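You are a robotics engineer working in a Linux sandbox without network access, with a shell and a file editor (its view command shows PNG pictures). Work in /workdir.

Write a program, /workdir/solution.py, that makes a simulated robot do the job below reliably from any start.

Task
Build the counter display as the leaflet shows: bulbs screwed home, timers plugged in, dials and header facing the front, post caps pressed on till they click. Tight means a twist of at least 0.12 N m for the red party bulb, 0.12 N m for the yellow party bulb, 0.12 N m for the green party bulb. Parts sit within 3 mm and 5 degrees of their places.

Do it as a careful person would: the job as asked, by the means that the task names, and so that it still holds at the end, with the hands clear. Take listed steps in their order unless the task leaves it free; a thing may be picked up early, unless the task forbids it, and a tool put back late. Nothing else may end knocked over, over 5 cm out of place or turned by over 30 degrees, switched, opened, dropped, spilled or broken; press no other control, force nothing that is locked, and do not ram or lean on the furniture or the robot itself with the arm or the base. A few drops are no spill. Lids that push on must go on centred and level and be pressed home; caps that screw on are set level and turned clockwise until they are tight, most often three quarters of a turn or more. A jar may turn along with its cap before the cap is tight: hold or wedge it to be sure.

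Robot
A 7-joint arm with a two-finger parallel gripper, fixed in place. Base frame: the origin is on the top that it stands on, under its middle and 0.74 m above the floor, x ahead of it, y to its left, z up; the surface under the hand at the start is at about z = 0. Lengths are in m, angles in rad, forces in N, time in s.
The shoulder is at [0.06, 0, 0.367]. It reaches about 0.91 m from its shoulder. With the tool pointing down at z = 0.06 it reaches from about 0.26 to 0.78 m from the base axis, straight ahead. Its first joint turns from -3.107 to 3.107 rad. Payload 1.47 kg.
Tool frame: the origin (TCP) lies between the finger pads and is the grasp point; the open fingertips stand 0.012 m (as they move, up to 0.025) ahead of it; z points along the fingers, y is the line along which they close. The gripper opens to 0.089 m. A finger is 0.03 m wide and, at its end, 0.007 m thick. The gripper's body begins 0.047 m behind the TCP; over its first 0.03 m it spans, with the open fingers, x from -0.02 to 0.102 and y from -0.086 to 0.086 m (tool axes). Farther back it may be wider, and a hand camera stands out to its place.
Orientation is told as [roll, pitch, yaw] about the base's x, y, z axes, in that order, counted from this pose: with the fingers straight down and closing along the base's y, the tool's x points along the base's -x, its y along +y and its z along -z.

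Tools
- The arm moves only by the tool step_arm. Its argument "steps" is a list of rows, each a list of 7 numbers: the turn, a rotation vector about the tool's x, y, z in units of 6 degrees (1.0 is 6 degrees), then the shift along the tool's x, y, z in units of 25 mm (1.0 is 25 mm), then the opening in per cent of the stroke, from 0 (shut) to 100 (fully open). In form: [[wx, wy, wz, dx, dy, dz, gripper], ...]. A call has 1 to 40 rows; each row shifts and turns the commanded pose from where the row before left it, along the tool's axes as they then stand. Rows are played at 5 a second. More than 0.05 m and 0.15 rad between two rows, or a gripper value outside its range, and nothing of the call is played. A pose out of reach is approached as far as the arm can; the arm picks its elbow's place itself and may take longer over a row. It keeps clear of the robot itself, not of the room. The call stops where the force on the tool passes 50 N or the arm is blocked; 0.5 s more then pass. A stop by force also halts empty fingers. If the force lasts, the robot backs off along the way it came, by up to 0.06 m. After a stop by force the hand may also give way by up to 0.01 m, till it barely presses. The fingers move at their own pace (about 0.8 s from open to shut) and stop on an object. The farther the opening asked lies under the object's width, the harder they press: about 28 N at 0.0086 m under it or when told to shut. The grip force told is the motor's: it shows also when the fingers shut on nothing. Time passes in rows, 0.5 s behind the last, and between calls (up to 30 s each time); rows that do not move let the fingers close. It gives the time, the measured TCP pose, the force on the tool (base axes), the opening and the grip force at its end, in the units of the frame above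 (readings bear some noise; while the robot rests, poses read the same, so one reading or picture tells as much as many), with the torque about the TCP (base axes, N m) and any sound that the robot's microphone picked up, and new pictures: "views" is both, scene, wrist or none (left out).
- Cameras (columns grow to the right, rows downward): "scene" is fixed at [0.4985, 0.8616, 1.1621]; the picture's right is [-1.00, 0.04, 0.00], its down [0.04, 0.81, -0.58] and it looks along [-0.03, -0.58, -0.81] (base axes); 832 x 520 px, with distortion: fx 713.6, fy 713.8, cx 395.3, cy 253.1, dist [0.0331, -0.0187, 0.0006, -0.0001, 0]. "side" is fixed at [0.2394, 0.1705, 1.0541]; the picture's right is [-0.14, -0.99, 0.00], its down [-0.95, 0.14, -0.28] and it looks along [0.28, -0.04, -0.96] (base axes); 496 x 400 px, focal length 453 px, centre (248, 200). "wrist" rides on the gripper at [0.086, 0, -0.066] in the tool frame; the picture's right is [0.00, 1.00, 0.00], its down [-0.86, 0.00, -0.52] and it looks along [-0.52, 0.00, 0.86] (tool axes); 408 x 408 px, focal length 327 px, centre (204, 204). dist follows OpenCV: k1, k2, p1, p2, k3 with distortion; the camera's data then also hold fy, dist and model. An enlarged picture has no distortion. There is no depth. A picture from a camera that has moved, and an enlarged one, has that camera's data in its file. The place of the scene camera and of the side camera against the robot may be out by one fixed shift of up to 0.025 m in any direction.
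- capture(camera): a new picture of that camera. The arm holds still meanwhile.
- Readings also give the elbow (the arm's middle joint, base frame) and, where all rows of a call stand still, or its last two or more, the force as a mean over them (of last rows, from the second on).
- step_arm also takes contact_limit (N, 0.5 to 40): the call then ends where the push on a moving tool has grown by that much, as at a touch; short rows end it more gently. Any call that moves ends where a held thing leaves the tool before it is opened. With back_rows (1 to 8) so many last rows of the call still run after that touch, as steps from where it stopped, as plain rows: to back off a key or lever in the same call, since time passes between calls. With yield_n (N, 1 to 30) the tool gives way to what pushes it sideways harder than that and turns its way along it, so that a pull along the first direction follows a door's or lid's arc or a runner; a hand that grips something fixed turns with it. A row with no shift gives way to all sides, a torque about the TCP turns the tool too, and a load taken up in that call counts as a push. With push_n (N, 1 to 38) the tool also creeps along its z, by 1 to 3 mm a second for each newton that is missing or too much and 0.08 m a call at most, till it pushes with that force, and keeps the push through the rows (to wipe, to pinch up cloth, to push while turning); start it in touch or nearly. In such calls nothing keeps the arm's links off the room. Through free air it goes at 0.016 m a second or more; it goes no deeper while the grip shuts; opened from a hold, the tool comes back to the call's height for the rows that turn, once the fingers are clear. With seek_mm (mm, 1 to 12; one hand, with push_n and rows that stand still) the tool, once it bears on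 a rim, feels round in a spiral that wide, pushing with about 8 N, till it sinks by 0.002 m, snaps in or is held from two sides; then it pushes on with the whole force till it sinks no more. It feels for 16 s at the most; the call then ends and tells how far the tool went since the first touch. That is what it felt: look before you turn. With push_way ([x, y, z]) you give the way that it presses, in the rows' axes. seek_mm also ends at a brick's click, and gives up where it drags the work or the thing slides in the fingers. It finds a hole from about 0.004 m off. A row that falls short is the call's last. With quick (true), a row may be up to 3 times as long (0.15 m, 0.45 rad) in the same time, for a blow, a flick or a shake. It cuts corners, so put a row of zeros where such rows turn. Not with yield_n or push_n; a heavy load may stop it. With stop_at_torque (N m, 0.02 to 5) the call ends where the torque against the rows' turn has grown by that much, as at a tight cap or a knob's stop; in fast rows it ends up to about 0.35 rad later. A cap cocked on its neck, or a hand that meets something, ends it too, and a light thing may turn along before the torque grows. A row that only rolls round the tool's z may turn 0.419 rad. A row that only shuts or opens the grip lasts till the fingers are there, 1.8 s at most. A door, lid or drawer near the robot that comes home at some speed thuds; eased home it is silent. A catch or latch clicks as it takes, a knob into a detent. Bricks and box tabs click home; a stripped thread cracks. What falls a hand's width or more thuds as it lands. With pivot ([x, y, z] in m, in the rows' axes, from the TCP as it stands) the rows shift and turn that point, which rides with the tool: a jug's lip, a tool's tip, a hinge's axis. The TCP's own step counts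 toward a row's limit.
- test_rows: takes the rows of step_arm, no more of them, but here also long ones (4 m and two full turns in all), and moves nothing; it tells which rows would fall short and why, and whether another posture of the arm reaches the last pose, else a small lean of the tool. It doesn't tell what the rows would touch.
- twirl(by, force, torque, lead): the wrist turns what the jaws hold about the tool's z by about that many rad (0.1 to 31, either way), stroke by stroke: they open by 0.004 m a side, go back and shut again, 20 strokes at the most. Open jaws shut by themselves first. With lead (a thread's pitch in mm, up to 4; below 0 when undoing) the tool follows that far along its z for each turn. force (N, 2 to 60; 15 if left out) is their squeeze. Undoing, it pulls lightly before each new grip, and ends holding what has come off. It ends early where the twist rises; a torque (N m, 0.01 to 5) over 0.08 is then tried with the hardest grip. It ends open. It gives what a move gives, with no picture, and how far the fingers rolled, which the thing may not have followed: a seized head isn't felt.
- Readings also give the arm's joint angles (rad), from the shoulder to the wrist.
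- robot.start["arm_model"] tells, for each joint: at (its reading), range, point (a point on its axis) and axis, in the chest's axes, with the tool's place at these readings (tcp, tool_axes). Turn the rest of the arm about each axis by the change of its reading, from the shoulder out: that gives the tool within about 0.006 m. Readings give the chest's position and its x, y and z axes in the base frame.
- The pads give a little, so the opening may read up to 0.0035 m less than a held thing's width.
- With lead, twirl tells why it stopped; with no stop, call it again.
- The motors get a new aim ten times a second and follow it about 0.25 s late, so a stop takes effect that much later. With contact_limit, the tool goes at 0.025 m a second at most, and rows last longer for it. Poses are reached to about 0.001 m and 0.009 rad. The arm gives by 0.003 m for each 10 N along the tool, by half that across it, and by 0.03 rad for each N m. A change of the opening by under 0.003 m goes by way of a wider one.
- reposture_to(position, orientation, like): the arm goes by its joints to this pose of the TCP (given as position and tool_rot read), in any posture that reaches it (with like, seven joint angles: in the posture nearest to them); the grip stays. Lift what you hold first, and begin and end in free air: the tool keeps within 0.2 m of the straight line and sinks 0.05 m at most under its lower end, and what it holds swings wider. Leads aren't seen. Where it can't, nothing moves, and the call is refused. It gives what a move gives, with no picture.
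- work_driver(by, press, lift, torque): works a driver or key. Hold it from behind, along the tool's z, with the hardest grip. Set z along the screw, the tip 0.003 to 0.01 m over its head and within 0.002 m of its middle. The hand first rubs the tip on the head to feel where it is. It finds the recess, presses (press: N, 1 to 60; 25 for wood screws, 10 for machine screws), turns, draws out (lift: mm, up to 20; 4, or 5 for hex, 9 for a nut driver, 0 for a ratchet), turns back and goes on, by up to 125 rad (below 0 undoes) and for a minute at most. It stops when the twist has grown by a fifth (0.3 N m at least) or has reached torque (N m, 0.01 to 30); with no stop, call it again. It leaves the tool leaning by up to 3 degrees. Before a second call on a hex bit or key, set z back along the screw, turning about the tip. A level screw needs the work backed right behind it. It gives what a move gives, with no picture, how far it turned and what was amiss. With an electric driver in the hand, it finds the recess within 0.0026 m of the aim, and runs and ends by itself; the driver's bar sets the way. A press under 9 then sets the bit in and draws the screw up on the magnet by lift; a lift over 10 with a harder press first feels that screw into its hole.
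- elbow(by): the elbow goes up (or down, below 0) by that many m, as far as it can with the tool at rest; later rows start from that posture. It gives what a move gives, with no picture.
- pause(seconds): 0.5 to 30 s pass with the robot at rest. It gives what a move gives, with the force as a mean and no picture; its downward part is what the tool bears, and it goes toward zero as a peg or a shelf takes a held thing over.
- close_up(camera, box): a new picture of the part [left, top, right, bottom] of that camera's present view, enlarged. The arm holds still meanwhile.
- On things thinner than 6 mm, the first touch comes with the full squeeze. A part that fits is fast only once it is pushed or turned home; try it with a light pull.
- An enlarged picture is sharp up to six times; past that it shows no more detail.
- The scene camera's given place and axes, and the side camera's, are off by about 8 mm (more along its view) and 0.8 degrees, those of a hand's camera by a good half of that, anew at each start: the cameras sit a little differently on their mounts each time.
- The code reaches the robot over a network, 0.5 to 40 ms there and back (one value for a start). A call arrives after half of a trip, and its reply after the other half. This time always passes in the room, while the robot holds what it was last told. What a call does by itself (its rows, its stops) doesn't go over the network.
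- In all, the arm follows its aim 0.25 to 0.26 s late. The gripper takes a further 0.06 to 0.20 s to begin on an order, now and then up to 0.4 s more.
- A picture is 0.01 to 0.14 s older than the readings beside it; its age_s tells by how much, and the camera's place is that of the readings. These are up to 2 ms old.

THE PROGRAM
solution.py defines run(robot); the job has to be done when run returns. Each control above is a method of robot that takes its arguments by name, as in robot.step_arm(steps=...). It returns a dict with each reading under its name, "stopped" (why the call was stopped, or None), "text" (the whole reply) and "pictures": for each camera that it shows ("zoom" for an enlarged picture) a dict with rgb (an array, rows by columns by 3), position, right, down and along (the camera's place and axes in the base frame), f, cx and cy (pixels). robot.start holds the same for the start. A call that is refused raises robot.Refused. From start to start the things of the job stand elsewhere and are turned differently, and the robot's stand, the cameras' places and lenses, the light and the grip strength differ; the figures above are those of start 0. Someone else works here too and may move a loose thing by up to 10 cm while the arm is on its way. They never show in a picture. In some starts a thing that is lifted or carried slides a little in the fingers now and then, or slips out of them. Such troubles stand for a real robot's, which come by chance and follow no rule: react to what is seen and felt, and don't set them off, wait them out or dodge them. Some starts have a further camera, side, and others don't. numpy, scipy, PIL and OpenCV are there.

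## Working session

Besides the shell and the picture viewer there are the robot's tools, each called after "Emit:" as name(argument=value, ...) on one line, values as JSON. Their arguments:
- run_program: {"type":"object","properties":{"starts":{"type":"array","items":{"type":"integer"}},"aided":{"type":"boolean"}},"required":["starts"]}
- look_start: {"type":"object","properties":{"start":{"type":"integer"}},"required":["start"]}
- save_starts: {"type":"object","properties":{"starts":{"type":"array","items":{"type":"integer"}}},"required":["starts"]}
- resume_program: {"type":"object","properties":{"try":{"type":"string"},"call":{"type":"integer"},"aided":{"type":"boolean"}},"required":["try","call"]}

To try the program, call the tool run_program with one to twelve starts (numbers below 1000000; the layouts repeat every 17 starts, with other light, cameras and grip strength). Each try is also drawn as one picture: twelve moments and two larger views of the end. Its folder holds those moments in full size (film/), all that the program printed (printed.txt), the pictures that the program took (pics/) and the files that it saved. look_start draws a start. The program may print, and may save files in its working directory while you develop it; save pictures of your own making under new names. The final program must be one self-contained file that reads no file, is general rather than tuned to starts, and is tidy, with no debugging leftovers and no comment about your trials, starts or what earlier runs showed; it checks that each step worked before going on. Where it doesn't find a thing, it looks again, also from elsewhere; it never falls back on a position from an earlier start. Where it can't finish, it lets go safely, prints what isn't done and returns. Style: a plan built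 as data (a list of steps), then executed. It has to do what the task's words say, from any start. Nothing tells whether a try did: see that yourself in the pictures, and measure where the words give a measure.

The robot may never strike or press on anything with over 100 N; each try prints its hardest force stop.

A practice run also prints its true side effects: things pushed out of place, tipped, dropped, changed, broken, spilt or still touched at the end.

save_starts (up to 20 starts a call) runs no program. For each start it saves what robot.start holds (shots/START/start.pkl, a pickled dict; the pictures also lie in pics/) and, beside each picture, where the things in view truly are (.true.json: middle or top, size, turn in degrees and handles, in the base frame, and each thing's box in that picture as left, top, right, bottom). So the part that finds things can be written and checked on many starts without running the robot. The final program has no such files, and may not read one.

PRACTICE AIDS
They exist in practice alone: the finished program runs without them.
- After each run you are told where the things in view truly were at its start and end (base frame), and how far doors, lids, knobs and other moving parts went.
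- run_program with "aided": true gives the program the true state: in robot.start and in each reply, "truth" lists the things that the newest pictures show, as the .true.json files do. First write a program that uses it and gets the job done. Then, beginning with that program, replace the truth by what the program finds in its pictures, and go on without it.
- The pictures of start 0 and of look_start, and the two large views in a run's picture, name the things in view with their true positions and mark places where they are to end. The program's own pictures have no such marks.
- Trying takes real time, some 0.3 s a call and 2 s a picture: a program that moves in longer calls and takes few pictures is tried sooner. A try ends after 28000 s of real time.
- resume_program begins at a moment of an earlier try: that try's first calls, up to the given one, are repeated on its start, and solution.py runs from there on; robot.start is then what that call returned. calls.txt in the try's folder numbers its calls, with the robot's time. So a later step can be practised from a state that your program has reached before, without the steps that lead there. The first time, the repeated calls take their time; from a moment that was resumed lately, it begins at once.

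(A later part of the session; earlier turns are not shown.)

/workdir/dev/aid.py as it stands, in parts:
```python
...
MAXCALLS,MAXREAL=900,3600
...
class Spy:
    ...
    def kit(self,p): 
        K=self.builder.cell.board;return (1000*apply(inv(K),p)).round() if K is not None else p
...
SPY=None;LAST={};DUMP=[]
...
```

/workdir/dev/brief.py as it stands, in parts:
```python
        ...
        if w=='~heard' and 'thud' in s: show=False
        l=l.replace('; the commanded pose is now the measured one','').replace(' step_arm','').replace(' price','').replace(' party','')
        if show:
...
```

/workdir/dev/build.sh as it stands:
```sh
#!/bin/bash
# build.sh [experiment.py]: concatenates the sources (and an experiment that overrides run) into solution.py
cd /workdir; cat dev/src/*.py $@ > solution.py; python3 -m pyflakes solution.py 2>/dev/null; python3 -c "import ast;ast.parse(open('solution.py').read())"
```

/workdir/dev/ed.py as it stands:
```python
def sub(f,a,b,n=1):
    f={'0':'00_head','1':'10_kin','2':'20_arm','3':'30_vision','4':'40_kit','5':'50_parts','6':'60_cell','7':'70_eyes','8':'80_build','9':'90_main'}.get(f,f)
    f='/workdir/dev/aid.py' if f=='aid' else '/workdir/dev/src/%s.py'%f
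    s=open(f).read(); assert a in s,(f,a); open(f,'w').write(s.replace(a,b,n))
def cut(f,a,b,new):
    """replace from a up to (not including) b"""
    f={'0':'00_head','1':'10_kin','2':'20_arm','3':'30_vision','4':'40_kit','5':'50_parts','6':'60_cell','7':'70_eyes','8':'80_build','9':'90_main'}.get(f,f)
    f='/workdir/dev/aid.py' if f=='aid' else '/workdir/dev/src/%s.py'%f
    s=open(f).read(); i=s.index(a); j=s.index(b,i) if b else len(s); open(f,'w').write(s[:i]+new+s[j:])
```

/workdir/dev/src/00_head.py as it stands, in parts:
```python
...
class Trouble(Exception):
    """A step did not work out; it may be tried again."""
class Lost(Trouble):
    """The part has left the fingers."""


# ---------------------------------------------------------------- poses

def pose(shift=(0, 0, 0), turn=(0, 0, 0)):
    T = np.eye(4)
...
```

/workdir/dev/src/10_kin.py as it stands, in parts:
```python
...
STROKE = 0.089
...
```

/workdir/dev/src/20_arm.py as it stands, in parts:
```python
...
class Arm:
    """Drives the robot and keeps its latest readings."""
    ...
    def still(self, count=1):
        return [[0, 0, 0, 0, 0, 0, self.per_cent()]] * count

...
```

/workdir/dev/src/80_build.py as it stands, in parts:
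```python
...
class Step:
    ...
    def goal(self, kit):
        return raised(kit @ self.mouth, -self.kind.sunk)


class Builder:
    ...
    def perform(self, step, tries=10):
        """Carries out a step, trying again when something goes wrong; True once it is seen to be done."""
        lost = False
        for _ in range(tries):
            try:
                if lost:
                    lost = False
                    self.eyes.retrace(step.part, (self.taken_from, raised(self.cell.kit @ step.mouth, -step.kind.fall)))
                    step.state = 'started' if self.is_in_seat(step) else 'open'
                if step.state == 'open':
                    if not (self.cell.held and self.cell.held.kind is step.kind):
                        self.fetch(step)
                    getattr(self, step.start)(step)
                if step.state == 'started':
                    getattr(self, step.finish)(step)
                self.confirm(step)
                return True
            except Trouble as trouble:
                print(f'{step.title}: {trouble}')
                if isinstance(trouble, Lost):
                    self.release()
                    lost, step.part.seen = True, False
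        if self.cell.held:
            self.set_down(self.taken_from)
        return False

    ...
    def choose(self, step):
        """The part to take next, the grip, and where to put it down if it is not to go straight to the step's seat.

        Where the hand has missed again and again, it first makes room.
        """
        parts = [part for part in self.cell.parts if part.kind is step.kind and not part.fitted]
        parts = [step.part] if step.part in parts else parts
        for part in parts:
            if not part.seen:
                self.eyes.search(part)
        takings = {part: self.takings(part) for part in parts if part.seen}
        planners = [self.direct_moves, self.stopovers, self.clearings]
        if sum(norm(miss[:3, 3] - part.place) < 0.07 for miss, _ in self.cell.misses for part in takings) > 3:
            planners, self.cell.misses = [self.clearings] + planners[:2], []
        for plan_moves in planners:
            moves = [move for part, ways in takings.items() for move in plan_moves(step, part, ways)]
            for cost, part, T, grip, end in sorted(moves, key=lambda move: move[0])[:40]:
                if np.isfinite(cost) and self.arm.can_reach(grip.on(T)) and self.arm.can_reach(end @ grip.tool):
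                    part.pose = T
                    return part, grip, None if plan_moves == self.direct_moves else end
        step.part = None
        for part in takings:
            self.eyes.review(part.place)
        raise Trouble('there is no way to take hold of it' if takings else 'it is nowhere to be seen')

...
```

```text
                                                                                                                                                                                                                                                                                                                                                                                                                                                                                                                                                                                                                                                                                                                                                                                                                                                                                                                                                                                                                                                                                                                                                                                                                                                                                                                                                                                                                                                                                                                                                                                                                                                                                                                                                                                                                                                                                                                                                                                                                                                                                                                                              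                                                                                                                                                                                                                                                                                                                                             plinth moved [ 0.3 -0.5] worst (1.4, 'green ticket') [] NOT DONE [] [] calls 462 real 562 cpu 57 pics 77

start 209: the program ran to its end; ended at 749 s after 472 calls; force stops 0; side effects: none; picture: runs/051_start209/film.png
truly, at the start (base frame, m): grooved post middle [0.694, 0.289, 0.098], turned -135.0 degrees; grooved post middle [0.764, 0.218, 0.098], turned -135.0 degrees; header board middle [0.786, 0.296, 0.074], turned -45.0 degrees; red price ticket middle [0.697, 0.172, 0.027], turned -135.0 degrees; yellow price ticket middle [0.747, 0.123, 0.027], turned -135.0 degrees; green price ticket middle [0.648, 0.222, 0.027], turned -135.0 degrees; post cap middle [0.63, 0.332, 0.018], turned -135.0 degrees; post cap middle [0.581, 0.282, 0.018], turned -135.0 degrees; red party bulb middle [0.372, -0.225, 0.048], turned -149.0 degrees; yellow party bulb middle [0.255, -0.079, 0.048], turned -135.0 degrees; green party bulb middle [0.319, -0.142, 0.048], turned -135.0 degrees; dial timer middle [0.199, -0.185, 0.04], turned -135.0 degrees; dial timer middle [0.291, -0.277, 0.04], turned -135.0 degrees; display plinth middle [0.443, 0.081, 0.04], turned -135.0 degrees; display kit board middle [0.492, 0.031, 0.019], turned -135.0 degrees; display leaflet middle [0.683, -0.16, 0.133], turned -135.0 degrees
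truly, at the end (base frame, m): grooved post middle [0.573, 0.119, 0.124], turned -135.0 degrees; grooved post middle [0.403, -0.051, 0.124], turned 45.0 degrees; header board middle [0.488, 0.034, 0.135], turned -135.0 degrees; red price ticket middle [0.446, 0.178, 0.053], turned -135.0 degrees; yellow price ticket middle [0.395, 0.127, 0.053], turned -135.0 degrees; green price ticket middle [0.344, 0.075, 0.053], turned -135.0 degrees; post cap middle [0.403, -0.051, 0.212], turned -135.0 degrees; post cap middle [0.573, 0.119, 0.212], turned 135.0 degrees; red party bulb middle [0.496, 0.128, 0.083], turned -89.0 degrees; yellow party bulb middle [0.445, 0.077, 0.083], turned -103.0 degrees; green party bulb middle [0.394, 0.026, 0.083], turned -102.0 degrees; dial timer middle [0.322, -0.009, 0.066], turned -135.0 degrees; dial timer middle [0.531, 0.201, 0.066], turned -135.0 degrees; display plinth middle [0.441, 0.08, 0.04], turned -135.0 degrees; display kit board middle [0.492, 0.031, 0.019], turned -135.0 degrees; display leaflet middle [0.683, -0.16, 0.133], turned -135.0 degrees
                                                                                                                                                                                                                                                                                                                                                                                                                                                                                                                                                                                                                                                                                                                                                                                                                                                                                                                                                                                                                                                                                                                                                                                                                                                                                                                                       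                                                                                                                                                                                                                                                                                                                                                                                                                                                                                                                                                                                                                                                                                                                                                                                                                                                                                                                                                                                                                                                                                                                                                     plinth moved [ 2.8 -1.6] worst (1.2, 'right timer') [] NOT DONE [] [] calls 472 real 594 cpu 61 pics 78

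start 211: the program ran to its end; ended at 748 s after 467 calls; force stops 0; side effects: none; picture: runs/051_start211/film.png
truly, at the start (base frame, m): grooved post middle [0.286, 0.145, 0.098], turned -90.0 degrees; grooved post middle [0.386, 0.145, 0.098], turned -90.0 degrees; header board middle [0.346, 0.215, 0.074], turned 0.0 degrees; red price ticket middle [0.371, 0.065, 0.027], turned -90.0 degrees; yellow price ticket middle [0.441, 0.065, 0.027], turned -90.0 degrees; green price ticket middle [0.301, 0.065, 0.027], turned -90.0 degrees; post cap middle [0.211, 0.13, 0.018], turned -90.0 degrees; post cap middle [0.211, 0.06, 0.018], turned -90.0 degrees; red party bulb middle [0.416, -0.425, 0.048], turned -90.0 degrees; yellow party bulb middle [0.254, -0.442, 0.048], turned -141.0 degrees; green party bulb middle [0.326, -0.425, 0.048], turned -90.0 degrees; dial timer middle [0.271, -0.54, 0.04], turned -90.0 degrees; dial timer middle [0.401, -0.54, 0.04], turned -90.0 degrees; display leaflet middle [0.596, -0.18, 0.133], turned -90.0 degrees; display kit board middle [0.326, -0.18, 0.019], turned -90.0 degrees; display plinth middle [0.256, -0.18, 0.04], turned -90.0 degrees
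truly, at the end (base frame, m): grooved post middle [0.322, -0.299, 0.124], turned 90.0 degrees; grooved post middle [0.322, -0.059, 0.124], turned -90.0 degrees; header board middle [0.322, -0.178, 0.135], turned -90.0 degrees; red price ticket middle [0.191, -0.107, 0.053], turned -90.0 degrees; yellow price ticket middle [0.19, -0.179, 0.053], turned -90.0 degrees; green price ticket middle [0.19, -0.251, 0.053], turned -90.0 degrees; post cap middle [0.322, -0.059, 0.212], turned -91.0 degrees; post cap middle [0.322, -0.299, 0.212], turned -179.0 degrees; red party bulb middle [0.261, -0.107, 0.083], turned 32.0 degrees; yellow party bulb middle [0.261, -0.179, 0.083], turned -121.0 degrees; green party bulb middle [0.261, -0.251, 0.083], turned -87.0 degrees; dial timer middle [0.234, -0.031, 0.066], turned -90.0 degrees; dial timer middle [0.234, -0.328, 0.066], turned -90.0 degrees; display plinth middle [0.256, -0.179, 0.04], turned -90.0 degrees; display kit board middle [0.326, -0.18, 0.019], turned -90.0 degrees
                                                                                                                                                                                                                                                                                                                                                                                                                                                                                                                                                                                                                                                                                                                                                                                                                                                                                                                                                                                                                                                                                                                                                                                                                                                                                                                                                                                                             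                                                                                                                                                                                                                                                                                                                                                                                                                                                                                                                                                                                                                                                                                                                                                                                                                                                                                                                                                                                                                                                                               plinth moved [-1.3  0.5] worst (1.0, 'right timer') [] NOT DONE [] [] calls 467 real 557 cpu 53 pics 72

start 212: the program ran to its end; ended at 772 s after 482 calls; force stops 0; side effects: none; picture: runs/051_start212/film.png
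truly, at the start (base frame, m): grooved post middle [0.694, 0.289, 0.098], turned -135.0 degrees; grooved post middle [0.764, 0.218, 0.098], turned -135.0 degrees; header board middle [0.786, 0.296, 0.074], turned -45.0 degrees; red price ticket middle [0.697, 0.172, 0.027], turned -135.0 degrees; yellow price ticket middle [0.747, 0.123, 0.027], turned -135.0 degrees; green price ticket middle [0.648, 0.222, 0.027], turned -135.0 degrees; post cap middle [0.63, 0.331, 0.018], turned -135.0 degrees; post cap middle [0.581, 0.282, 0.018], turned -135.0 degrees; red party bulb middle [0.407, -0.209, 0.048], turned -111.0 degrees; yellow party bulb middle [0.277, -0.079, 0.048], turned 17.0 degrees; green party bulb middle [0.319, -0.142, 0.048], turned -135.0 degrees; dial timer middle [0.196, -0.193, 0.038], turned -50.0 degrees; dial timer middle [0.291, -0.277, 0.04], turned -135.0 degrees; display plinth middle [0.443, 0.081, 0.04], turned -135.0 degrees
truly, at the end (base frame, m): grooved post middle [0.573, 0.119, 0.124], turned -135.0 degrees; grooved post middle [0.404, -0.051, 0.124], turned 45.0 degrees; header board middle [0.487, 0.034, 0.135], turned -135.0 degrees; red price ticket middle [0.446, 0.179, 0.053], turned -135.0 degrees; yellow price ticket middle [0.395, 0.127, 0.053], turned -135.0 degrees; green price ticket middle [0.345, 0.076, 0.053], turned -135.0 degrees; post cap middle [0.404, -0.051, 0.212], turned -135.0 degrees; post cap middle [0.573, 0.119, 0.212], turned -135.0 degrees; red party bulb middle [0.496, 0.128, 0.083], turned -66.0 degrees; yellow party bulb middle [0.445, 0.077, 0.083], turned 32.0 degrees; green party bulb middle [0.395, 0.026, 0.083], turned -103.0 degrees; dial timer middle [0.322, -0.008, 0.066], turned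 -135.0 degrees; dial timer middle [0.531, 0.201, 0.066], turned -135.0 degrees; display plinth middle [0.442, 0.08, 0.04], turned -135.0 degrees; display kit board middle [0.492, 0.031, 0.019], turned -135.0 degrees
                                                                                                                                                                                                                                                                                                                                                                                                                                                                                                                                                                                                                                                                                                                                                                                                                                                                                                                                                                                                                                                                                                                                                                                                                                                                                                                                                                                                                                                                                                                                                                                                                                                                                                                                                                                                                                                                                                                                                                                                                                                                                                                                                                                                                                                                       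                                                                                                                                                                                                                          plinth moved [ 1.1 -0.3] worst (1.8, 'header') [] NOT DONE [] [] calls 482 real 606 cpu 64 pics 78

start 213: the program ran to its end; ended at 722 s after 450 calls; force stops 0; side effects: none; picture: runs/051_start213/film.png
truly, at the start (base frame, m): grooved post middle [0.694, 0.289, 0.098], turned -135.0 degrees; grooved post middle [0.764, 0.218, 0.098], turned -135.0 degrees; header board middle [0.786, 0.296, 0.074], turned -45.0 degrees; red price ticket middle [0.697, 0.172, 0.027], turned -135.0 degrees; yellow price ticket middle [0.747, 0.123, 0.027], turned -135.0 degrees; green price ticket middle [0.648, 0.222, 0.027], turned -135.0 degrees; post cap middle [0.63, 0.331, 0.018], turned -135.0 degrees; post cap middle [0.598, 0.274, 0.018], turned -139.0 degrees; red party bulb middle [0.383, -0.206, 0.048], turned -135.0 degrees; yellow party bulb middle [0.255, -0.079, 0.048], turned -135.0 degrees; green party bulb middle [0.319, -0.142, 0.048], turned -135.0 degrees; dial timer middle [0.199, -0.185, 0.04], turned -135.0 degrees; dial timer middle [0.291, -0.277, 0.04], turned -135.0 degrees; display plinth middle [0.443, 0.081, 0.04], turned -135.0 degrees; display kit board middle [0.492, 0.031, 0.019], turned -135.0 degrees
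truly, at the end (base frame, m): grooved post middle [0.575, 0.118, 0.124], turned -135.0 degrees; grooved post middle [0.404, -0.051, 0.124], turned 45.0 degrees; header board middle [0.49, 0.034, 0.135], turned -135.0 degrees; red price ticket middle [0.448, 0.178, 0.053], turned -135.0 degrees; yellow price ticket middle [0.397, 0.126, 0.053], turned -135.0 degrees; green price ticket middle [0.346, 0.076, 0.053], turned -135.0 degrees; post cap middle [0.404, -0.051, 0.212], turned 135.0 degrees; post cap middle [0.575, 0.118, 0.212], turned 135.0 degrees; red party bulb middle [0.498, 0.127, 0.083], turned -73.0 degrees; yellow party bulb middle [0.447, 0.076, 0.083], turned -103.0 degrees; green party bulb middle [0.396, 0.026, 0.083], turned -103.0 degrees; dial timer middle [0.323, -0.008, 0.066], turned -135.0 degrees; dial timer middle [0.534, 0.2, 0.066], turned -135.0 degrees; display plinth middle [0.443, 0.08, 0.04], turned -135.0 degrees; display kit board middle [0.492, 0.031, 0.019], turned -135.0 degrees
                                                                                                                                                                                                                                                                                                                                                                                                                                                                                                                                                                                                                                                                                                                                                                                                                                                                                                                                                                                                                                                                                                                                                                                                                                                                                                                                                                                                                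                                                                                                                                                                                                                                                                                                                                                                                                                                                                                                                                                                                                                                                                                                                                                                                                                                                                                                                                                                                                                                                                               plinth moved [0.  0.5] worst (1.9, 'left timer') [] NOT DONE [] [] calls 450 real 553 cpu 55 pics 71

start 214: the program ran to its end; ended at 725 s after 449 calls; force stops 0; side effects: none; picture: runs/051_start214/film.png
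truly, at the start (base frame, m): grooved post middle [0.658, 0.254, 0.098], turned -135.0 degrees; grooved post middle [0.729, 0.183, 0.098], turned -135.0 degrees; header board middle [0.75, 0.261, 0.074], turned -45.0 degrees; red price ticket middle [0.662, 0.137, 0.027], turned -135.0 degrees; yellow price ticket middle [0.711, 0.088, 0.027], turned -135.0 degrees; green price ticket middle [0.612, 0.187, 0.027], turned -135.0 degrees; post cap middle [0.595, 0.296, 0.018], turned -135.0 degrees; post cap middle [0.545, 0.247, 0.018], turned -135.0 degrees; red party bulb middle [0.365, -0.244, 0.048], turned 103.0 degrees; yellow party bulb middle [0.22, -0.114, 0.048], turned -135.0 degrees; green party bulb middle [0.284, -0.178, 0.048], turned -135.0 degrees; dial timer middle [0.163, -0.22, 0.04], turned -135.0 degrees; dial timer middle [0.267, -0.315, 0.04], turned -167.0 degrees; display plinth middle [0.407, 0.045, 0.04], turned -135.0 degrees; display kit board middle [0.457, -0.004, 0.019], turned -135.0 degrees
truly, at the end (base frame, m): grooved post middle [0.537, 0.083, 0.124], turned -135.0 degrees; grooved post middle [0.368, -0.087, 0.124], turned 45.0 degrees; header board middle [0.453, -0.001, 0.135], turned -135.0 degrees; red price ticket middle [0.411, 0.143, 0.053], turned -135.0 degrees; yellow price ticket middle [0.359, 0.091, 0.053], turned -135.0 degrees; green price ticket middle [0.308, 0.041, 0.053], turned -135.0 degrees; post cap middle [0.368, -0.087, 0.212], turned -135.0 degrees; post cap middle [0.537, 0.083, 0.212], turned -135.0 degrees; red party bulb middle [0.461, 0.092, 0.083], turned 165.0 degrees; yellow party bulb middle [0.41, 0.041, 0.083], turned -102.0 degrees; green party bulb middle [0.359, -0.01, 0.083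], turned -103.0 degrees; dial timer middle [0.286, -0.044, 0.066], turned -135.0 degrees; dial timer middle [0.496, 0.166, 0.066], turned -135.0 degrees; display plinth middle [0.406, 0.045, 0.04], turned -135.0 degrees; display kit board middle [0.457, -0.004, 0.019], turned -135.0 degrees
                                                                                                                                                                                                                                                                                                                                                                                                                                                                                                                                                                                                                                                                                                                                                                                                                                                                                                                                                                                                                                                                                                                                                                                                                                                                                                                                                                                                                                                                                                                                                                                                                                                                                                                                                                                                                                                                                                                                                                                                                                                                                                                                                                                           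                                                                                                                                                                                                                                                                                                  plinth moved [ 0.7 -0.7] worst (1.2, 'left timer') [] NOT DONE [] [] calls 449 real 569 cpu 58 pics 72

start 215: the program ran to its end; ended at 712 s after 457 calls; force stops 0; side effects: none; picture: runs/051_start215/film.png
truly, at the start (base frame, m): grooved post middle [0.658, 0.254, 0.098], turned -135.0 degrees; grooved post middle [0.729, 0.183, 0.098], turned -135.0 degrees; header board middle [0.75, 0.261, 0.074], turned -45.0 degrees; red price ticket middle [0.662, 0.137, 0.027], turned -135.0 degrees; yellow price ticket middle [0.711, 0.088, 0.027], turned -135.0 degrees; green price ticket middle [0.612, 0.187, 0.027], turned -135.0 degrees; post cap middle [0.595, 0.296, 0.018], turned -135.0 degrees; post cap middle [0.545, 0.247, 0.018], turned -135.0 degrees; red party bulb middle [0.347, -0.241, 0.048], turned -135.0 degrees; yellow party bulb middle [0.22, -0.114, 0.048], turned -135.0 degrees; green party bulb middle [0.294, -0.16, 0.048], turned 15.0 degrees; dial timer middle [0.163, -0.22, 0.04], turned -135.0 degrees; dial timer middle [0.255, -0.314, 0.038], turned 140.0 degrees; display plinth middle [0.407, 0.045, 0.04], turned -135.0 degrees; display kit board middle [0.457, -0.004, 0.019], turned -135.0 degrees; display leaflet middle [0.647, -0.195, 0.133], turned -135.0 degrees
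truly, at the end (base frame, m): grooved post middle [0.538, 0.083, 0.124], turned -135.0 degrees; grooved post middle [0.368, -0.086, 0.124], turned 45.0 degrees; header board middle [0.453, -0.002, 0.135], turned -135.0 degrees; red price ticket middle [0.412, 0.143, 0.053], turned -135.0 degrees; yellow price ticket middle [0.36, 0.092, 0.053], turned -135.0 degrees; green price ticket middle [0.309, 0.041, 0.053], turned -135.0 degrees; post cap middle [0.538, 0.083, 0.212], turned -134.0 degrees; post cap middle [0.368, -0.086, 0.212], turned 135.0 degrees; red party bulb middle [0.461, 0.093, 0.083], turned -73.0 degrees; yellow party bulb middle [0.41, 0.042, 0.083], turned -102.0 degrees; green party bulb middle [0.359, -0.009, 0.083], turned 40.0 degrees; dial timer middle [0.497, 0.166, 0.066], turned -135.0 degrees; dial timer middle [0.287, -0.043, 0.067], turned -135.0 degrees; display plinth middle [0.407, 0.045, 0.04], turned -135.0 degrees; display kit board middle [0.457, -0.004, 0.019], turned -135.0 degrees
                                                                                                                                                                                                                                                                                                                                                                                                                                                                                                                                                                                                                                                                                                                                                                                                                                                                                                                                                                                                                                                                                                                                                                                                                                                                                                                                                                                                            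                                                                                                                                                                                                                                                                                                                                                                                                                                                                                                                                                                                                                                                                                                                                                                                                                                                                                                                                                                                                                                                                                plinth moved [ 0.6 -0.6] worst (1.5, 'right timer') [] NOT DONE [] [] calls 457 real 569 cpu 58 pics 75

start 216: the program ran to its end; ended at 744 s after 464 calls; force stops 0; side effects: none; picture: runs/051_start216/film.png
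truly, at the start (base frame, m): grooved post middle [0.286, 0.645, 0.098], turned -90.0 degrees; grooved post middle [0.386, 0.645, 0.098], turned -90.0 degrees; header board middle [0.346, 0.715, 0.074], turned 0.0 degrees; red price ticket middle [0.371, 0.565, 0.027], turned -90.0 degrees; yellow price ticket middle [0.441, 0.565, 0.027], turned -90.0 degrees; green price ticket middle [0.301, 0.565, 0.027], turned -90.0 degrees; post cap middle [0.211, 0.63, 0.018], turned -90.0 degrees; post cap middle [0.211, 0.56, 0.018], turned -90.0 degrees; red party bulb middle [0.416, 0.075, 0.048], turned -90.0 degrees; yellow party bulb middle [0.236, 0.075, 0.048], turned -90.0 degrees; green party bulb middle [0.326, 0.075, 0.048], turned -90.0 degrees; dial timer middle [0.281, 0.001, 0.035], turned 117.0 degrees; dial timer middle [0.41, -0.028, 0.04], turned 103.0 degrees; display plinth middle [0.256, 0.32, 0.04], turned -90.0 degrees; display kit board middle [0.326, 0.32, 0.019], turned -90.0 degrees
truly, at the end (base frame, m): grooved post middle [0.322, 0.44, 0.124], turned -90.0 degrees; grooved post middle [0.322, 0.2, 0.124], turned 90.0 degrees; header board middle [0.322, 0.321, 0.135], turned -90.0 degrees; red price ticket middle [0.19, 0.393, 0.053], turned -90.0 degrees; yellow price ticket middle [0.19, 0.32, 0.053], turned -90.0 degrees; green price ticket middle [0.19, 0.248, 0.053], turned -90.0 degrees; post cap middle [0.322, 0.2, 0.212], turned -90.0 degrees; post cap middle [0.322, 0.44, 0.212], turned 180.0 degrees; red party bulb middle [0.261, 0.392, 0.083], turned -28.0 degrees; yellow party bulb middle [0.261, 0.32, 0.083], turned -58.0 degrees; green party bulb middle [0.261, 0.248, 0.083], turned -58.0 degrees; dial timer middle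 [0.234, 0.173, 0.066], turned -90.0 degrees; dial timer middle [0.234, 0.469, 0.066], turned -90.0 degrees; display plinth middle [0.256, 0.32, 0.04], turned -90.0 degrees; display kit board middle [0.326, 0.32, 0.019], turned -90.0 degrees; display leaflet middle [0.596, 0.32, 0.133], turned -90.0 degrees
                                                                                                                                                                                                                                                                                                                                                                                                                                                                                                                                                                                                                                                                                                                                                                                                                                                                                                                                                                                                                                                                                                                                                                                                                                                                                                                                                                                                                                                                                                                                                                                                                                                                                                                                                                                                                                                                                                                                                                                                                                                                                                                                                                           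                                                                                                                                                                                                                                                                                                                 plinth moved [-0.1  0.5] worst (1.0, 'right timer') [] NOT DONE [] [] calls 464 real 583 cpu 65 pics 79

start 217: the program ran to its end; ended at 812 s after 515 calls; force stops 0; side effects: none; picture: runs/051_start217/film.png
truly, at the start (base frame, m): grooved post middle [0.286, 0.645, 0.098], turned -90.0 degrees; grooved post middle [0.386, 0.645, 0.098], turned -90.0 degrees; header board middle [0.346, 0.715, 0.074], turned 0.0 degrees; red price ticket middle [0.371, 0.565, 0.027], turned -90.0 degrees; yellow price ticket middle [0.441, 0.565, 0.027], turned -90.0 degrees; green price ticket middle [0.301, 0.565, 0.027], turned -90.0 degrees; post cap middle [0.211, 0.63, 0.018], turned -90.0 degrees; post cap middle [0.226, 0.542, 0.018], turned 80.0 degrees; red party bulb middle [0.436, 0.082, 0.048], turned -90.0 degrees; yellow party bulb middle [0.236, 0.075, 0.048], turned -90.0 degrees; green party bulb middle [0.322, 0.095, 0.048], turned -124.0 degrees; dial timer middle [0.283, 0.0, 0.035], turned 179.0 degrees; dial timer middle [0.409, -0.017, 0.036], turned 24.0 degrees; display plinth middle [0.256, 0.32, 0.04], turned -90.0 degrees; display kit board middle [0.326, 0.32, 0.019], turned -90.0 degrees; display leaflet middle [0.596, 0.32, 0.133], turned -90.0 degrees
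truly, at the end (base frame, m): grooved post middle [0.323, 0.439, 0.124], turned -90.0 degrees; grooved post middle [0.322, 0.2, 0.124], turned 90.0 degrees; header board middle [0.322, 0.32, 0.135], turned -90.0 degrees; red price ticket middle [0.191, 0.392, 0.053], turned -90.0 degrees; yellow price ticket middle [0.19, 0.32, 0.053], turned -90.0 degrees; green price ticket middle [0.19, 0.248, 0.053], turned -90.0 degrees; post cap middle [0.322, 0.2, 0.212], turned -90.0 degrees; post cap middle [0.323, 0.439, 0.212], turned 180.0 degrees; red party bulb middle [0.261, 0.392, 0.083], turned -56.0 degrees; yellow party bulb middle [0.261, 0.32, 0.083], turned -56.0 degrees; green party bulb middle [0.261, 0.248, 0.083], turned -97.0 degrees; dial timer middle [0.235, 0.469, 0.066], turned -90.0 degrees; dial timer middle [0.234, 0.173, 0.066], turned -90.0 degrees; display plinth middle [0.256, 0.32, 0.04], turned -90.0 degrees; display kit board middle [0.326, 0.32, 0.019], turned -90.0 degrees
                                                                                                                                                                                                                                                                                                                                                                                                                                                                                                                                                                                                                                                                                                                                                                                                                                                                                                                                                                                                                                                                                                                                                                                                                                                                                                                                                                                                                                     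                                                                                                                                                                                                                                                                                                                                                                                                                                                                                                                                                                                                                                                                                                                                                                                                                                                                                                                                                                                                                                                         plinth moved [-0.1  0.4] worst (1.5, 'left post') [] NOT DONE [] [] calls 515 real 643 cpu 79 pics 92

start 218: the program ran to its end; ended at 754 s after 468 calls; force stops 0; side effects: none; picture: runs/051_start218/film.png
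truly, at the start (base frame, m): grooved post middle [0.286, 0.345, 0.098], turned -90.0 degrees; grooved post middle [0.386, 0.345, 0.098], turned -90.0 degrees; header board middle [0.346, 0.415, 0.074], turned 0.0 degrees; red price ticket middle [0.371, 0.265, 0.027], turned -90.0 degrees; yellow price ticket middle [0.441, 0.265, 0.027], turned -90.0 degrees; green price ticket middle [0.301, 0.265, 0.027], turned -90.0 degrees; post cap middle [0.231, 0.336, 0.018], turned -117.0 degrees; post cap middle [0.211, 0.26, 0.018], turned -90.0 degrees; red party bulb middle [0.432, -0.241, 0.048], turned 42.0 degrees; yellow party bulb middle [0.236, -0.225, 0.048], turned -90.0 degrees; green party bulb middle [0.312, -0.244, 0.048], turned 47.0 degrees; dial timer middle [0.271, -0.34, 0.04], turned -90.0 degrees; dial timer middle [0.401, -0.34, 0.04], turned -90.0 degrees; display leaflet middle [0.596, 0.02, 0.133], turned -90.0 degrees; display plinth middle [0.256, 0.02, 0.04], turned -90.0 degrees; display kit board middle [0.326, 0.02, 0.019], turned -90.0 degrees
truly, at the end (base frame, m): grooved post middle [0.32, -0.099, 0.124], turned 90.0 degrees; grooved post middle [0.32, 0.14, 0.124], turned -90.0 degrees; header board middle [0.32, 0.02, 0.135], turned -90.0 degrees; red price ticket middle [0.187, 0.092, 0.053], turned 90.0 degrees; yellow price ticket middle [0.188, 0.02, 0.053], turned -90.0 degrees; green price ticket middle [0.188, -0.051, 0.053], turned -90.0 degrees; post cap middle [0.32, 0.14, 0.212], turned -180.0 degrees; post cap middle [0.32, -0.099, 0.212], turned -180.0 degrees; red party bulb middle [0.259, 0.092, 0.083], turned 80.0 degrees; yellow party bulb middle [0.259, 0.02, 0.083], turned -40.0 degrees; green party bulb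 middle [0.259, -0.052, 0.083], turned 43.0 degrees; dial timer middle [0.233, -0.129, 0.066], turned -90.0 degrees; dial timer middle [0.231, 0.169, 0.066], turned -90.0 degrees; display plinth middle [0.254, 0.02, 0.04], turned -90.0 degrees; display kit board middle [0.326, 0.02, 0.019], turned -90.0 degrees; display leaflet middle [0.596, 0.02, 0.133], turned -90.0 degrees
                                                                                                                                                                                                                                                                                                                                                                                                                                                                                                                                                                                                                                                                                                                                                                                                                                                                                                                                                                                                                                                                                                                                                                                                                                                                                                                                                                                                                                                                                                                                                                                                                                                                                                                                                                                                                                                                                                                                                                                                                                                                                                    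                                                                                                                                                                                                                                                                                                                                  plinth moved [ 0.6 -2. ] worst (1.4, 'right timer') ['slot in the red ticket [-0. -1. -0.] yaw -180 tilt 0'] NOT DONE [] [] calls 468 real 606 cpu 57 pics 76
```

```bash
cd /workdir; LIM=2 python3 dev/brief.py 51 | grep -v "^ *plinth\|^ *stroke\|~slide\| confirm.* True" | awk '/^==/{h=$0;next} {if(h&&!/^#/){print h};h="";print}' | cut -c1-165 | head -120
```

```text
##### /workdir/runs/051_start203
 study 18 - 22 dial timer True at [337. 150. 35.] views 2 err [ 0.2 -1. -3. ] yaw 0 tilt 0.0/0 sup 0.94 n 190 cpu 4
== screw in the yellow bulb call 88 t=164
 hold 100 foot shift [ 0.2 4.9 -1.6] turn [-5.3 -0.4 1.4] err [ 0.5 -1.1 0.4] yaw - tilt 5.6/6 sup 0.84 n 127
== slot in the yellow ticket call 270 t=456
 touch 289 foot [ 2. -66.1 49.5] goal [ 3.3 -66. 46.2] F [ 0.2 1.1 -0.5] M [ 2.8 4.2 -3. ]
 touch 292 foot [ -1.3 -64.7 45.7] goal [ -9.1 -65. 46.2] F [ 1. -0.4 1.7] M [-2.8 -2.8 1. ]
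== press on the left cap call 420 t=668
 touch 435 foot [-120.2 66.1 213. ] goal [-120. 66. 205.] F [-0.1 1. 0.6] M [ 5.7 -2.8 1. ]
 ~stopped 436 stopped in row 2: it sank and bears again, or is held from two sides
##### /workdir/runs/051_start207
 study 17 - 21 dial timer True at [367. 145. 35.] views 2 err [-0.5 -0.4 -3. ] yaw 0 tilt 0.0/0 sup 0.95 n 193 cpu 4
== screw in the red bulb call 30 t=62
 hold 42 foot shift [ 1.3 -7.4 -0.9] turn [7.7 1.2 0.1] err [-0.1 0.1 0.8] yaw - tilt 7.4/8 sup 0.86 n 127
== screw in the yellow bulb call 88 t=160
 spot 93 yellow bulb True err [-3.9 0.3 -0.1] yaw - tilt 2.6/11 sup 0.74 n 55
 hold 100 foot shift [-12.1 -1.3 1.9] turn [ 0.9 -12.4 -0.3] err [ 0.3 -0. 0.2] yaw - tilt 12.3/11 sup 0.74 n 117
== screw in the green bulb call 148 t=260
 touch 163 foot [71.6 4.9 58.4] goal [72. 5. 56.5] F [-0. 0.5 1.2] M [2. 0. 2.]
== plug in the right timer call 224 t=387
 choose 226 lean 30 seat 90 roll 0 w 32 stopover [ 23. 190. 53.] tilt 89
 hold 235 foot shift [ 0.8 -0.1 2.2] turn [-0. 2.5 0. ] err [-2.9 -1.4 -0.9] yaw 0 tilt 89.8/90 sup 0.80 n 37
 touch 238 foot [ 21.6 190.8 52.5] goal [ 22.1 190.3 42.9] F [ 0.2 -0.4 0.9] M [-6. -0. -1.]
== slot in the green ticket call 312 t=527
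 touch 331 foot [ 72. -65.8 42. ] goal [ 72. -66. 37.2] F [0.7 0.5 0.4] M [ 4. -1. 1.]
 ~moved 334 t=578 green ticket [ 74. -66. 53.] -> [ 74. -67. 53.] yaw -90.0 -90.0 tilt 0 tcp [ 74. -61. 76.]
== stand up the right post call 362 t=618
 spot 368 grooved post True err [-4.2 -1.4 -0.5] yaw -1 tilt 2.4/0 sup 0.72 n 63
 hold 375 foot shift [-5.7 -0.4 1.7] turn [ 0.1 -1.2 -0. ] err [-0.6 -0.2 -0.8] yaw 0 tilt 1.6/2 sup 0.61 n 72
== press on the left cap call 427 t=713
 ~stopped 437 stopped in row 10: the held thing left the tool
 ~moved 437 t=729 post cap [-240. -45. 58.] -> [-220. -4. 18.] yaw -90.0 -116.0 tilt 0 tcp [-181. 36. 239.]
press on the left cap: the part has left the fingers
 spot 441 post cap False err [38.6 39.4 0. ] yaw -30 tilt 1.0/0 sup 0.00 n 0
== press on the right cap call 468 t=769
 ~moved 475 t=777 post cap [-310. -44. 18.] -> [-290. 52. 18.] yaw -90.0 -74.0 tilt 0 tcp [-309. -45. 42.]
 spot 481 post cap False err [-21.6 -97.1 0.1] yaw -16 tilt 0.0/0 sup 0.00 n 0
press on the right cap: the fingers did not close on the part
##### /workdir/runs/051_start208
== screw in the yellow bulb call 78 t=140
 hold 90 foot shift [-0.9 4.3 -0.8] turn [-4.6 -1.6 1.4] err [ 1.1 -0.4 0.1] yaw - tilt 5.2/5 sup 0.86 n 124
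== screw in the green bulb call 136 t=236
 hold 148 foot shift [-0.5 0.5 0.4] turn [-0.6 -0.7 0.2] err [ 0.4 -1.9 -0.8] yaw - tilt 0.8/1 sup 0.83 n 121
 touch 151 foot [71.5 5. 57.9] goal [72. 5. 56.5] F [-0. 0.1 -0.4] M [ 0. -2. -0.]
== plug in the left timer call 191 t=333
 hold 202 foot shift [ 1.5 -0.3 10.3] turn [-0. 1.7 0.1] err [-0.2 -0.4 0.3] yaw 0 tilt 1.7/1 sup 0.83 n 105
== slot in the yellow ticket call 260 t=440
 touch 278 foot [ 4.6 -65.9 47.6] goal [ -9.1 -66. 46.2] F [-0.4 1.5 1.1] M [ 4. 2. -2.]
 touch 279 foot [ 3.6 -66. 47.8] goal [ -9.1 -66. 46.2] F [0.3 0.9 0.3] M [3. 1. 1.]
== slot in the green ticket call 289 t=486
 touch 309 foot [ 70.8 -65.4 35. ] goal [ 72. -66. 37.2] F [ 3.2 -1.6 3.7] M [ -6. -18. -4.]
== stand up the right post call 340 t=560
 spot 346 grooved post True err [-2.2 -1.1 -0.6] yaw 0 tilt 1.1/0 sup 0.83 n 76
 hold 353 foot shift [-5.5 0.4 -0.5] turn [-0.3 -1.8 -0. ] err [-0.2 -0.4 0.5] yaw 0 tilt 1.7/1 sup 0.57 n 58
##### /workdir/runs/051_start209
== screw in the yellow bulb call 82 t=154
 touch 97 foot [-0.9 4.7 58. ] goal [-0. 5. 56.5] F [0.3 0.7 0.4] M [ 5.7 -1.4 -0. ]
== screw in the green bulb call 137 t=248
 touch 152 foot [72. 5.9 57.8] goal [72. 5. 56.5] F [-0. -0.8 0.1] M [-2.1 0.7 1. ]
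== plug in the left timer call 192 t=343
 hold 203 foot shift [ 1.1 -0.3 6.4] turn [-0. 1. -0.] err [-0.1 -0.3 0.9] yaw 0 tilt 1.1/1 sup 0.72 n 103
== slot in the red ticket call 231 t=400
 touch 247 foot [-72.5 -65.9 42.6] goal [-72. -66. 37.2] F [ 0.6 -0.7 0.7] M [ 2.8 -1.4 -1. ]
 ~stopped 248 stopped in row 2: it sank and bears again, or is held from two sides
== slot in the yellow ticket call 254 t=435
 touch 274 foot [ 2.5 -66.3 45.6] goal [ -9.1 -66. 46.2] F [ 0. 1.4 -0.1] M [8.5 4.2 1. ]
 touch 275 foot [ -1.7 -66.2 46.1] goal [ -9.1 -66. 46.2] F [ 1. 0.1 -0.1] M [ 4.9 -3.6 -2. ]
== slot in the green ticket call 282 t=477
 hold 297 foot shift [-1.5 -0.4 3.9] turn [-0.1 -0.6 -0.1] err [ 0.9 -1. 0.4] yaw 0 tilt 0.7/0 sup 0.89 n 148
== slide in the header call 354 t=587
slide in the header: the part is stuck
##### /workdir/runs/051_start211
== slot in the red ticket call 230 t=405
 touch 247 foot [-74.7 -66.6 47.4] goal [-62.9 -66. 46.2] F [ 0.5 1.5 -0.5] M [12. -1. 0.]
 touch 248 foot [-73. -66.6 47.9] goal [-62.9 -66. 46.2] F [0.3 0.9 0.9] M [ 5. 2. -1.]
 ~refused 255 reposture_to it found no way there; nothing moved
== slot in the green ticket call 282 t=486
 touch 301 foot [ 69.3 -66.8 44.5] goal [ 81.1 -66. 46.2] F [ 1.1 0.7 -0.2] M [ 7. -6. 1.]
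 touch 302 foot [ 72.2 -66.6 46.7] goal [ 81.1 -66. 46.2] F [0.4 1.1 0.5] M [ 2. -1. -2.]
== stand up the right post call 334 t=563
 spot 340 grooved post True err [-4. 0.4 -0.5] yaw -1 tilt 1.9/0 sup 0.71 n 65
 hold 347 foot shift [-7.3 -0.5 -0.7] turn [ 0.2 -2.4 -0. ] err [0.1 0.1 0. ] yaw 0 tilt 2.6/2 sup 0.72 n 74
== slide in the header call 357 t=600
 sunk 394 138.6 of 142.0
== press on the right cap call 418 t=679
press on the right cap: the hand met something on its way to the part
 hold 441 foot shift [-0.4 1.3 -2.3] turn [-0.1 0.5 0.1] err [0.5 2.1 1. ] yaw -1 tilt 0.5/6 sup 0.64 n 50
##### /workdir/runs/051_start212
== slot in the red ticket call 251 t=437
 touch 266 foot [-71.9 -64.8 42.4] goal [-72. -66. 37.2] F [-0.2 0.6 0. ] M [ 2.1 4.9 -3. ]
 ~stopped 267 stopped in row 2: it sank and bears again, or is held from two sides
== slot in the green ticket call 300 t=511
 hold 316 foot shift [ 2.3 -0.2 2.8] turn [-0.1 -0.1 0. ] err [ 0. -0.4 1.2] yaw 0 tilt 0.3/0 sup 0.95 n 124
 touch 319 foot [ 69.7 -65.4 47.9] goal [ 72. -66. 37.2] F [-0.6 -0.2 0.5] M [-3.5 0.7 0. ]
 touch 320 foot [ 69.3 -65.1 48.1] goal [ 72. -66. 37.2] F [ 0.4 -0.6 0.3] M [-2.8 1.4 0. ]
 ~stopped 321 stopped in row 2: it sank and bears again, or is held from two sides
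 sunk 324 4.9 of 9.2
== stand up the right post call 354 t=590
 ~moved 364 t=603 grooved post [-326. 130. 138.] -> [-326. 133. 98.] yaw -137.0 -135.0 tilt 2 tcp [-323. 131. 263.]
 ~stopped 365 stopped in row 3: the held thing left the tool
stand up the right post: the part has left the fingers
##### /workdir/runs/051_start213
== slot in the red ticket call 234 t=403
 touch 250 foot [-70.2 -68.6 44.5] goal [-72. -66. 37.2] F [-0.3 -0.4 0.4] M [-2.1 4.9 1. ]
 ~stopped 251 stopped in row 2: it sank and bears again, or is held from two sides
== slot in the yellow ticket call 257 t=444
 touch 277 foot [ 1.6 -65.8 45.7] goal [ -9.1 -66. 46.2] F [ 0. -1.4 0. ] M [-6.4 3.5 2. ]
 touch 278 foot [ 2.3 -65.7 46.2] goal [ -9.1 -66. 46.2] F [ 0.1 -1.5 0. ] M [-8.5 1.4 1. ]
== press on the left cap call 403 t=655
 hold 415 foot shift [-0.1 -0.9 -1.2] turn [ 0. -0.1 -0.1] err [-1.9 0.9 0.8] yaw 0 tilt 0.2/1 sup 0.92 n 72
##### /workdir/runs/051_start214
 study 13 - 17 red bulb True at [242. 185. 35.] views 2 err [ 1.3 -3. 0.2] yaw - tilt 0.0/7 sup 0.89 n 116 cpu 4
 study 17 - 21 dial timer True at [353. 151. 35.] views 2 err [ 0.1 -0.2 -3. ] yaw 0 tilt 0.0/0 sup 0.92 n 186 cpu 4
== screw in the red bulb call 21 t=39
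 spot 26 red bulb True err [-0.7 -3. 0.3] yaw - tilt 5.9/7 sup 0.85 n 60
 hold 33 foot shift [-7.1 5.3 -0.8] turn [-5.8 -6.9 -0.2] err [ 0.2 -1.6 0. ] yaw - tilt 9.4/9 sup 0.95 n 127
== screw in the green bulb call 134 t=233
 touch 149 foot [73. 5.9 58. ] goal [72. 5. 56.5] F [ 0.1 0.3 -1.4] M [-6.4 0.7 1. ]
== plug in the left timer call 189 t=328
 touch 204 foot [-147.6 -17.9 56.8] goal [-148. -22. 50.] F [ 0.1 -0.6 0.2] M [ 2.1 -2.1 1. ]
```

```bash
cd /workdir; cat dev/exp_drop.py; grep -h -B3 "left the fingers" runs/0{22,23,26,29,37,42,43,45,51}*/printed.txt | grep "~moved" | sed 's/  */ /g; s/step_arm//; s/yaw.*tilt/tilt/' | cut -c1-120; LIM=1 python3 dev/brief.py 51:21[4-8] | grep "^[a-z#]"
```

```text
VARIANTS=[('ticket',),('post','cap'),('ticket',),('timer','green bulb')]
RNG=np.random.default_rng();PENDING=[]
_take=Builder.take
def take(self,part,grip):
    _take(self,part,grip);arm=self.arm
    if PENDING:
        PENDING.pop();to=unit((self.cell.kit[:3,3]-arm.tool[:3,3])*(1,1,0));up=RNG.uniform(0,.08)
        arm.glide(raised(arm.tool,up))
        goal=pose(to*RNG.uniform(0,.1))@arm.tool
        if room(along([arm.tool,goal]),arm.balls(),self.cell.blocks()).min()>.005: arm.glide(goal)
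        print(' DROP',SPY.n,'at',SPY.kit((arm.tool@self.cell.hold)[:3,3]))
        arm.opening=min(STROKE,arm.gap+.012);arm.play(arm.still(3));arm.opening=0;arm.play(arm.still());arm.play(arm.still(2));raise Lost('by hand')
Builder.take=take
_perf=Builder.perform
def perform(self,step,*a):
    PENDING[:]=[1];return _perf(self,step,*a)
Builder.perform=perform
_run=run
def run(robot):
    global ONLY
    ONLY=VARIANTS[ticket_no(TAG)%len(VARIANTS)];print(ONLY);_run(robot)
TAG='d2'
 ~moved 24  t=76 green party bulb [190. 63. 150.] -> [224. 92. 26.] tilt 73 tcp [189. 64. 169.]
 ~moved 126  t=285 dial timer [ 91. 158. 180.] -> [ 91. 147. 35.] tilt 24 tcp [ 92. 157. 197.]
 ~moved 197  t=528 yellow party bulb [245. -20. 48.] -> [247. -24. 48.] tilt 11 tcp [240. 34. 170.]
 ~moved 197  t=528 dial timer [-149. -21. 66.] -> [211. 29. 58.] tilt 90 tcp [240. 34. 170.]
 ~moved 197  t=528 dial timer [237. 7. 141.] -> [-149. -21. 66.] tilt 0 tcp [240. 34. 170.]
 ~moved 35  t=122 grooved post [-324. 129. 98.] -> [-287. 46. 98.] tilt 0 tcp [-287. 46. 276.]
 ~moved 35  t=122 grooved post [-287. 46. 200.] -> [-324. 129. 98.] tilt 0 tcp [-287. 46. 276.]
 ~moved 108  t=293 grooved post [-101. 178. 207.] -> [-101. 180. 98.] tilt 1 tcp [-102. 177. 301.]
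 ~moved 150  t=399 post cap [-195. 33. 214.] -> [-201. -5. 18.] tilt 180 tcp [-194. 44. 245.]
 ~moved 209  t=512 post cap [-232. 75. 220.] -> [-303. 112. 20.] tilt 90 tcp [-246. 84. 249.]
 ~moved 34  t=104 green party bulb [102. 30. 174.] -> [267. 28. 26.] tilt 73 tcp [102. 32. 193.]
 ~moved 155  t=410 dial timer [ 81. 179. 148.] -> [ 80. 191. 35.] tilt 24 tcp [ 81. 179. 172.]
 ~moved 200  t=533 green party bulb [264. 27. 26.] -> [265. 34. 26.] tilt 73 tcp [261. 22. 169.]
 ~moved 200  t=533 dial timer [-148. -22. 66.] -> [343. 15. 44.] tilt 132 tcp [261. 22. 169.]
 ~moved 200  t=533 dial timer [262. 19. 152.] -> [-148. -22. 66.] tilt 0 tcp [261. 22. 169.]
 ~moved 31  t=123 red price ticket [-131. -33. 172.] -> [-152. -31. 75.] tilt 0 tcp [-127. -32. 194.]
 ~moved 239  t=882 yellow price ticket [-213. 123. 175.] -> [-221. 145. 11.] tilt 90 tcp [-216. 123. 198.]
 ~moved 352  t=1110 green price ticket [ 2. -44. 162.] -> [ 26. -36. 37.] tilt 90 tcp [ -2. -44. 189.]
 ~moved 31  t=105 grooved post [-325. 130. 98.] -> [-283. 66. 98.] tilt 2 tcp [-271. 54. 286.]
 ~moved 31  t=105 grooved post [-271. 53. 211.] -> [-325. 130. 98.] tilt 0 tcp [-271. 54. 286.]
 ~moved 31  t=105 green price ticket [-245. 44. 27.] -> [-248. 48. 27.] tilt 11 tcp [-271. 54. 286.]
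 ~moved 74  t=220 grooved post [-245. 163. 238.] -> [-244. 163. 98.] tilt 0 tcp [-245. 163. 314.]
 ~moved 116  t=334 post cap [-189. 32. 191.] -> [-214. 41. 20.] tilt 90 tcp [-189. 30. 214.]
 ~moved 484  t=1138 post cap [ 36. 150. 20.] -> [-269. -4. 18.] tilt 180 tcp [-240. 28. 212.]
 ~moved 484  t=1138 post cap [-240. 28. 189.] -> [ 36. 150. 20.] tilt 90 tcp [-240. 28. 212.]
 ~moved 54  t=106 red price ticket [-107. 45. 163.] -> [-127. 45. 53.] tilt 17 tcp [-95. 43. 187.]
 ~moved 105  t=216 yellow price ticket [-103. 130. 102.] -> [-105. 107. 11.] tilt 90 tcp [-98. 130. 124.]
 ~moved 191  t=400 green price ticket [-100. 102. 125.] -> [-107. 127. 11.] tilt 90 tcp [-94. 101. 146.]
 ~moved 223  t=553 dial timer [373. 138. 129.] -> [242. 241. 37.] tilt 122 tcp [213. 188. 163.]
 ~moved 65  t=147 yellow price ticket [-210. 135. 67.] -> [-139. 124. 11.] tilt 90 tcp [-93. 72. 170.]
 ~moved 348  t=668 grooved post [-326. 131. 188.] -> [-119. 212. 56.] tilt 62 tcp [-44. 132. 333.]
 ~moved 334  t=641 grooved post [-325. 130. 188.] -> [ 35. 140. 17.] tilt 90 tcp [-22. 148. 356.]
 ~moved 246  t=486 red price ticket [-244. 115. 28.] -> [-246. 112. 27.] tilt 11 tcp [-237. 116. 93.]
 ~moved 262  t=431 red price ticket [-246. 114. 166.] -> [-211. 66. 27.] tilt 0 tcp [-142. -11. 187.]
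 ~moved 437  t=681 post cap [-238. -44. 58.] -> [137. 109. 30.] tilt 58 tcp [224. 166. 273.]
 ~moved 272  t=447 yellow price ticket [-243. 185. 117.] -> [-228. 134. 16.] tilt 73 tcp [-163. 56. 189.]
 ~moved 362  t=592 grooved post [-325. 130. 188.] -> [-152. 164. 98.] tilt 1 tcp [-110. 166. 347.]
 ~moved 195  t=336 dial timer [359. 145. 79.] -> [186. 173. 35.] tilt 24 tcp [ 86. 164. 155.]
 ~moved 211  t=359 dial timer [186. 173. 75.] -> [128. 178. 35.] tilt 24 tcp [ 43. 145. 139.]
 ~moved 378  t=603 grooved post [-325. 130. 186.] -> [-214. 208. 17.] tilt 90 tcp [-76. 137. 331.]
 ~moved 437  t=729 post cap [-240. -45. 58.] -> [-220. -4. 18.] tilt 0 tcp [-181. 36. 239.]
 ~moved 364  t=603 grooved post [-326. 130. 138.] -> [-326. 133. 98.] tilt 2 tcp [-323. 131. 263.]
 ~moved 267  t=452 red price ticket [-245. 114. 66.] -> [-244. 115. 27.] tilt 0 tcp [-244. 112. 188.]
 ~moved 362  t=600 grooved post [-324. 131. 98.] -> [-231. 68. 98.] tilt 1 tcp [-131. 72. 311.]
 ~moved 362  t=600 grooved post [-327. 27. 186.] -> [-324. 131. 98.] tilt 0 tcp [-131. 72. 311.]
##### /workdir/runs/051_start214
##### /workdir/runs/051_start215
##### /workdir/runs/051_start216
##### /workdir/runs/051_start217
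slot in the red ticket: the part has left the fingers
stand up the left post: the part has left the fingers
##### /workdir/runs/051_start218
```

```bash
cd /workdir/dev; python3 - <<'E'
from ed import *
sub('0','''    """The part has left the fingers."""
''','''    """The part has left the fingers."""


class Stumped(Trouble):
    """The part cannot be found or taken hold of."""
''')
sub('8',"raise Trouble('there is no way to take hold of it' if","raise Stumped('there is no way to take hold of it' if")
sub('8','''        lost = False
        for _ in range(tries):
            try:''','''        lost = False
        while tries > 0:
            try:''')
sub('8','''                print(f'{step.title}: {trouble}')
''','''                print(f'{step.title}: {trouble}')
                tries -= 4 if isinstance(trouble, Stumped) else 1
''')
E
cat > exp_drop2.py <<'E'
RNG=np.random.default_rng();PENDING=[];LEFT=[];MAXCALLS=1500;MAXREAL=1700
CHANCE={Bulb:.4,Timer:.4,Ticket:.45,Post:.5,Header:0,Cap:.5}
_take=Builder.take
def take(self,part,grip):
    LEFT.clear();_take(self,part,grip)
    if PENDING:
        step=PENDING.pop();LEFT[:]=[RNG.uniform(0,.08+norm((step.goal(self.cell.kit)-self.arm.tool)[:2,3]))]
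Builder.take=take
_play2=Arm.play
def play2(self,rows,**k):
    if LEFT and self.width and not k:
        s=np.cumsum([.025*norm(r[3:6]) for r in rows]);i=int(np.searchsorted(s,LEFT[0]))
        if i>=len(rows): LEFT[0]-=s[-1]
        else:
            LEFT.clear();w=min(100,100*(self.gap+.010)/STROKE);i=max(i-1,0)
            rows=rows[:i]+[r[:6]+[w] for r in (rows[i:]+self.still(3))[:3]];width=self.width;self.width=0
            _play2(self,rows);print('DROP',SPY.n,'at',SPY.kit((self.tool@SPY.builder.cell.hold)[:3,3]))
            _play2(self,[r[:6]+[w] for r in self.still(2)]);_play2(self,self.still());raise Lost('by hand')
    return _play2(self,rows,**k)
Arm.play=play2
_perf=Builder.perform
def perform(self,step,*a):
    first=not hasattr(step,'tried');step.tried=1;LEFT.clear()
    PENDING[:]=[step]*int(first and RNG.uniform()<CHANCE[type(step.kind)]);r=_perf(self,step,*a)
    return r or not (first or isinstance(step.kind,(Post,Header)))
Builder.perform=perform
E
cd ..; bash dev/build.sh dev/aid.py dev/exp_drop2.py
```

```text
(no output)
```

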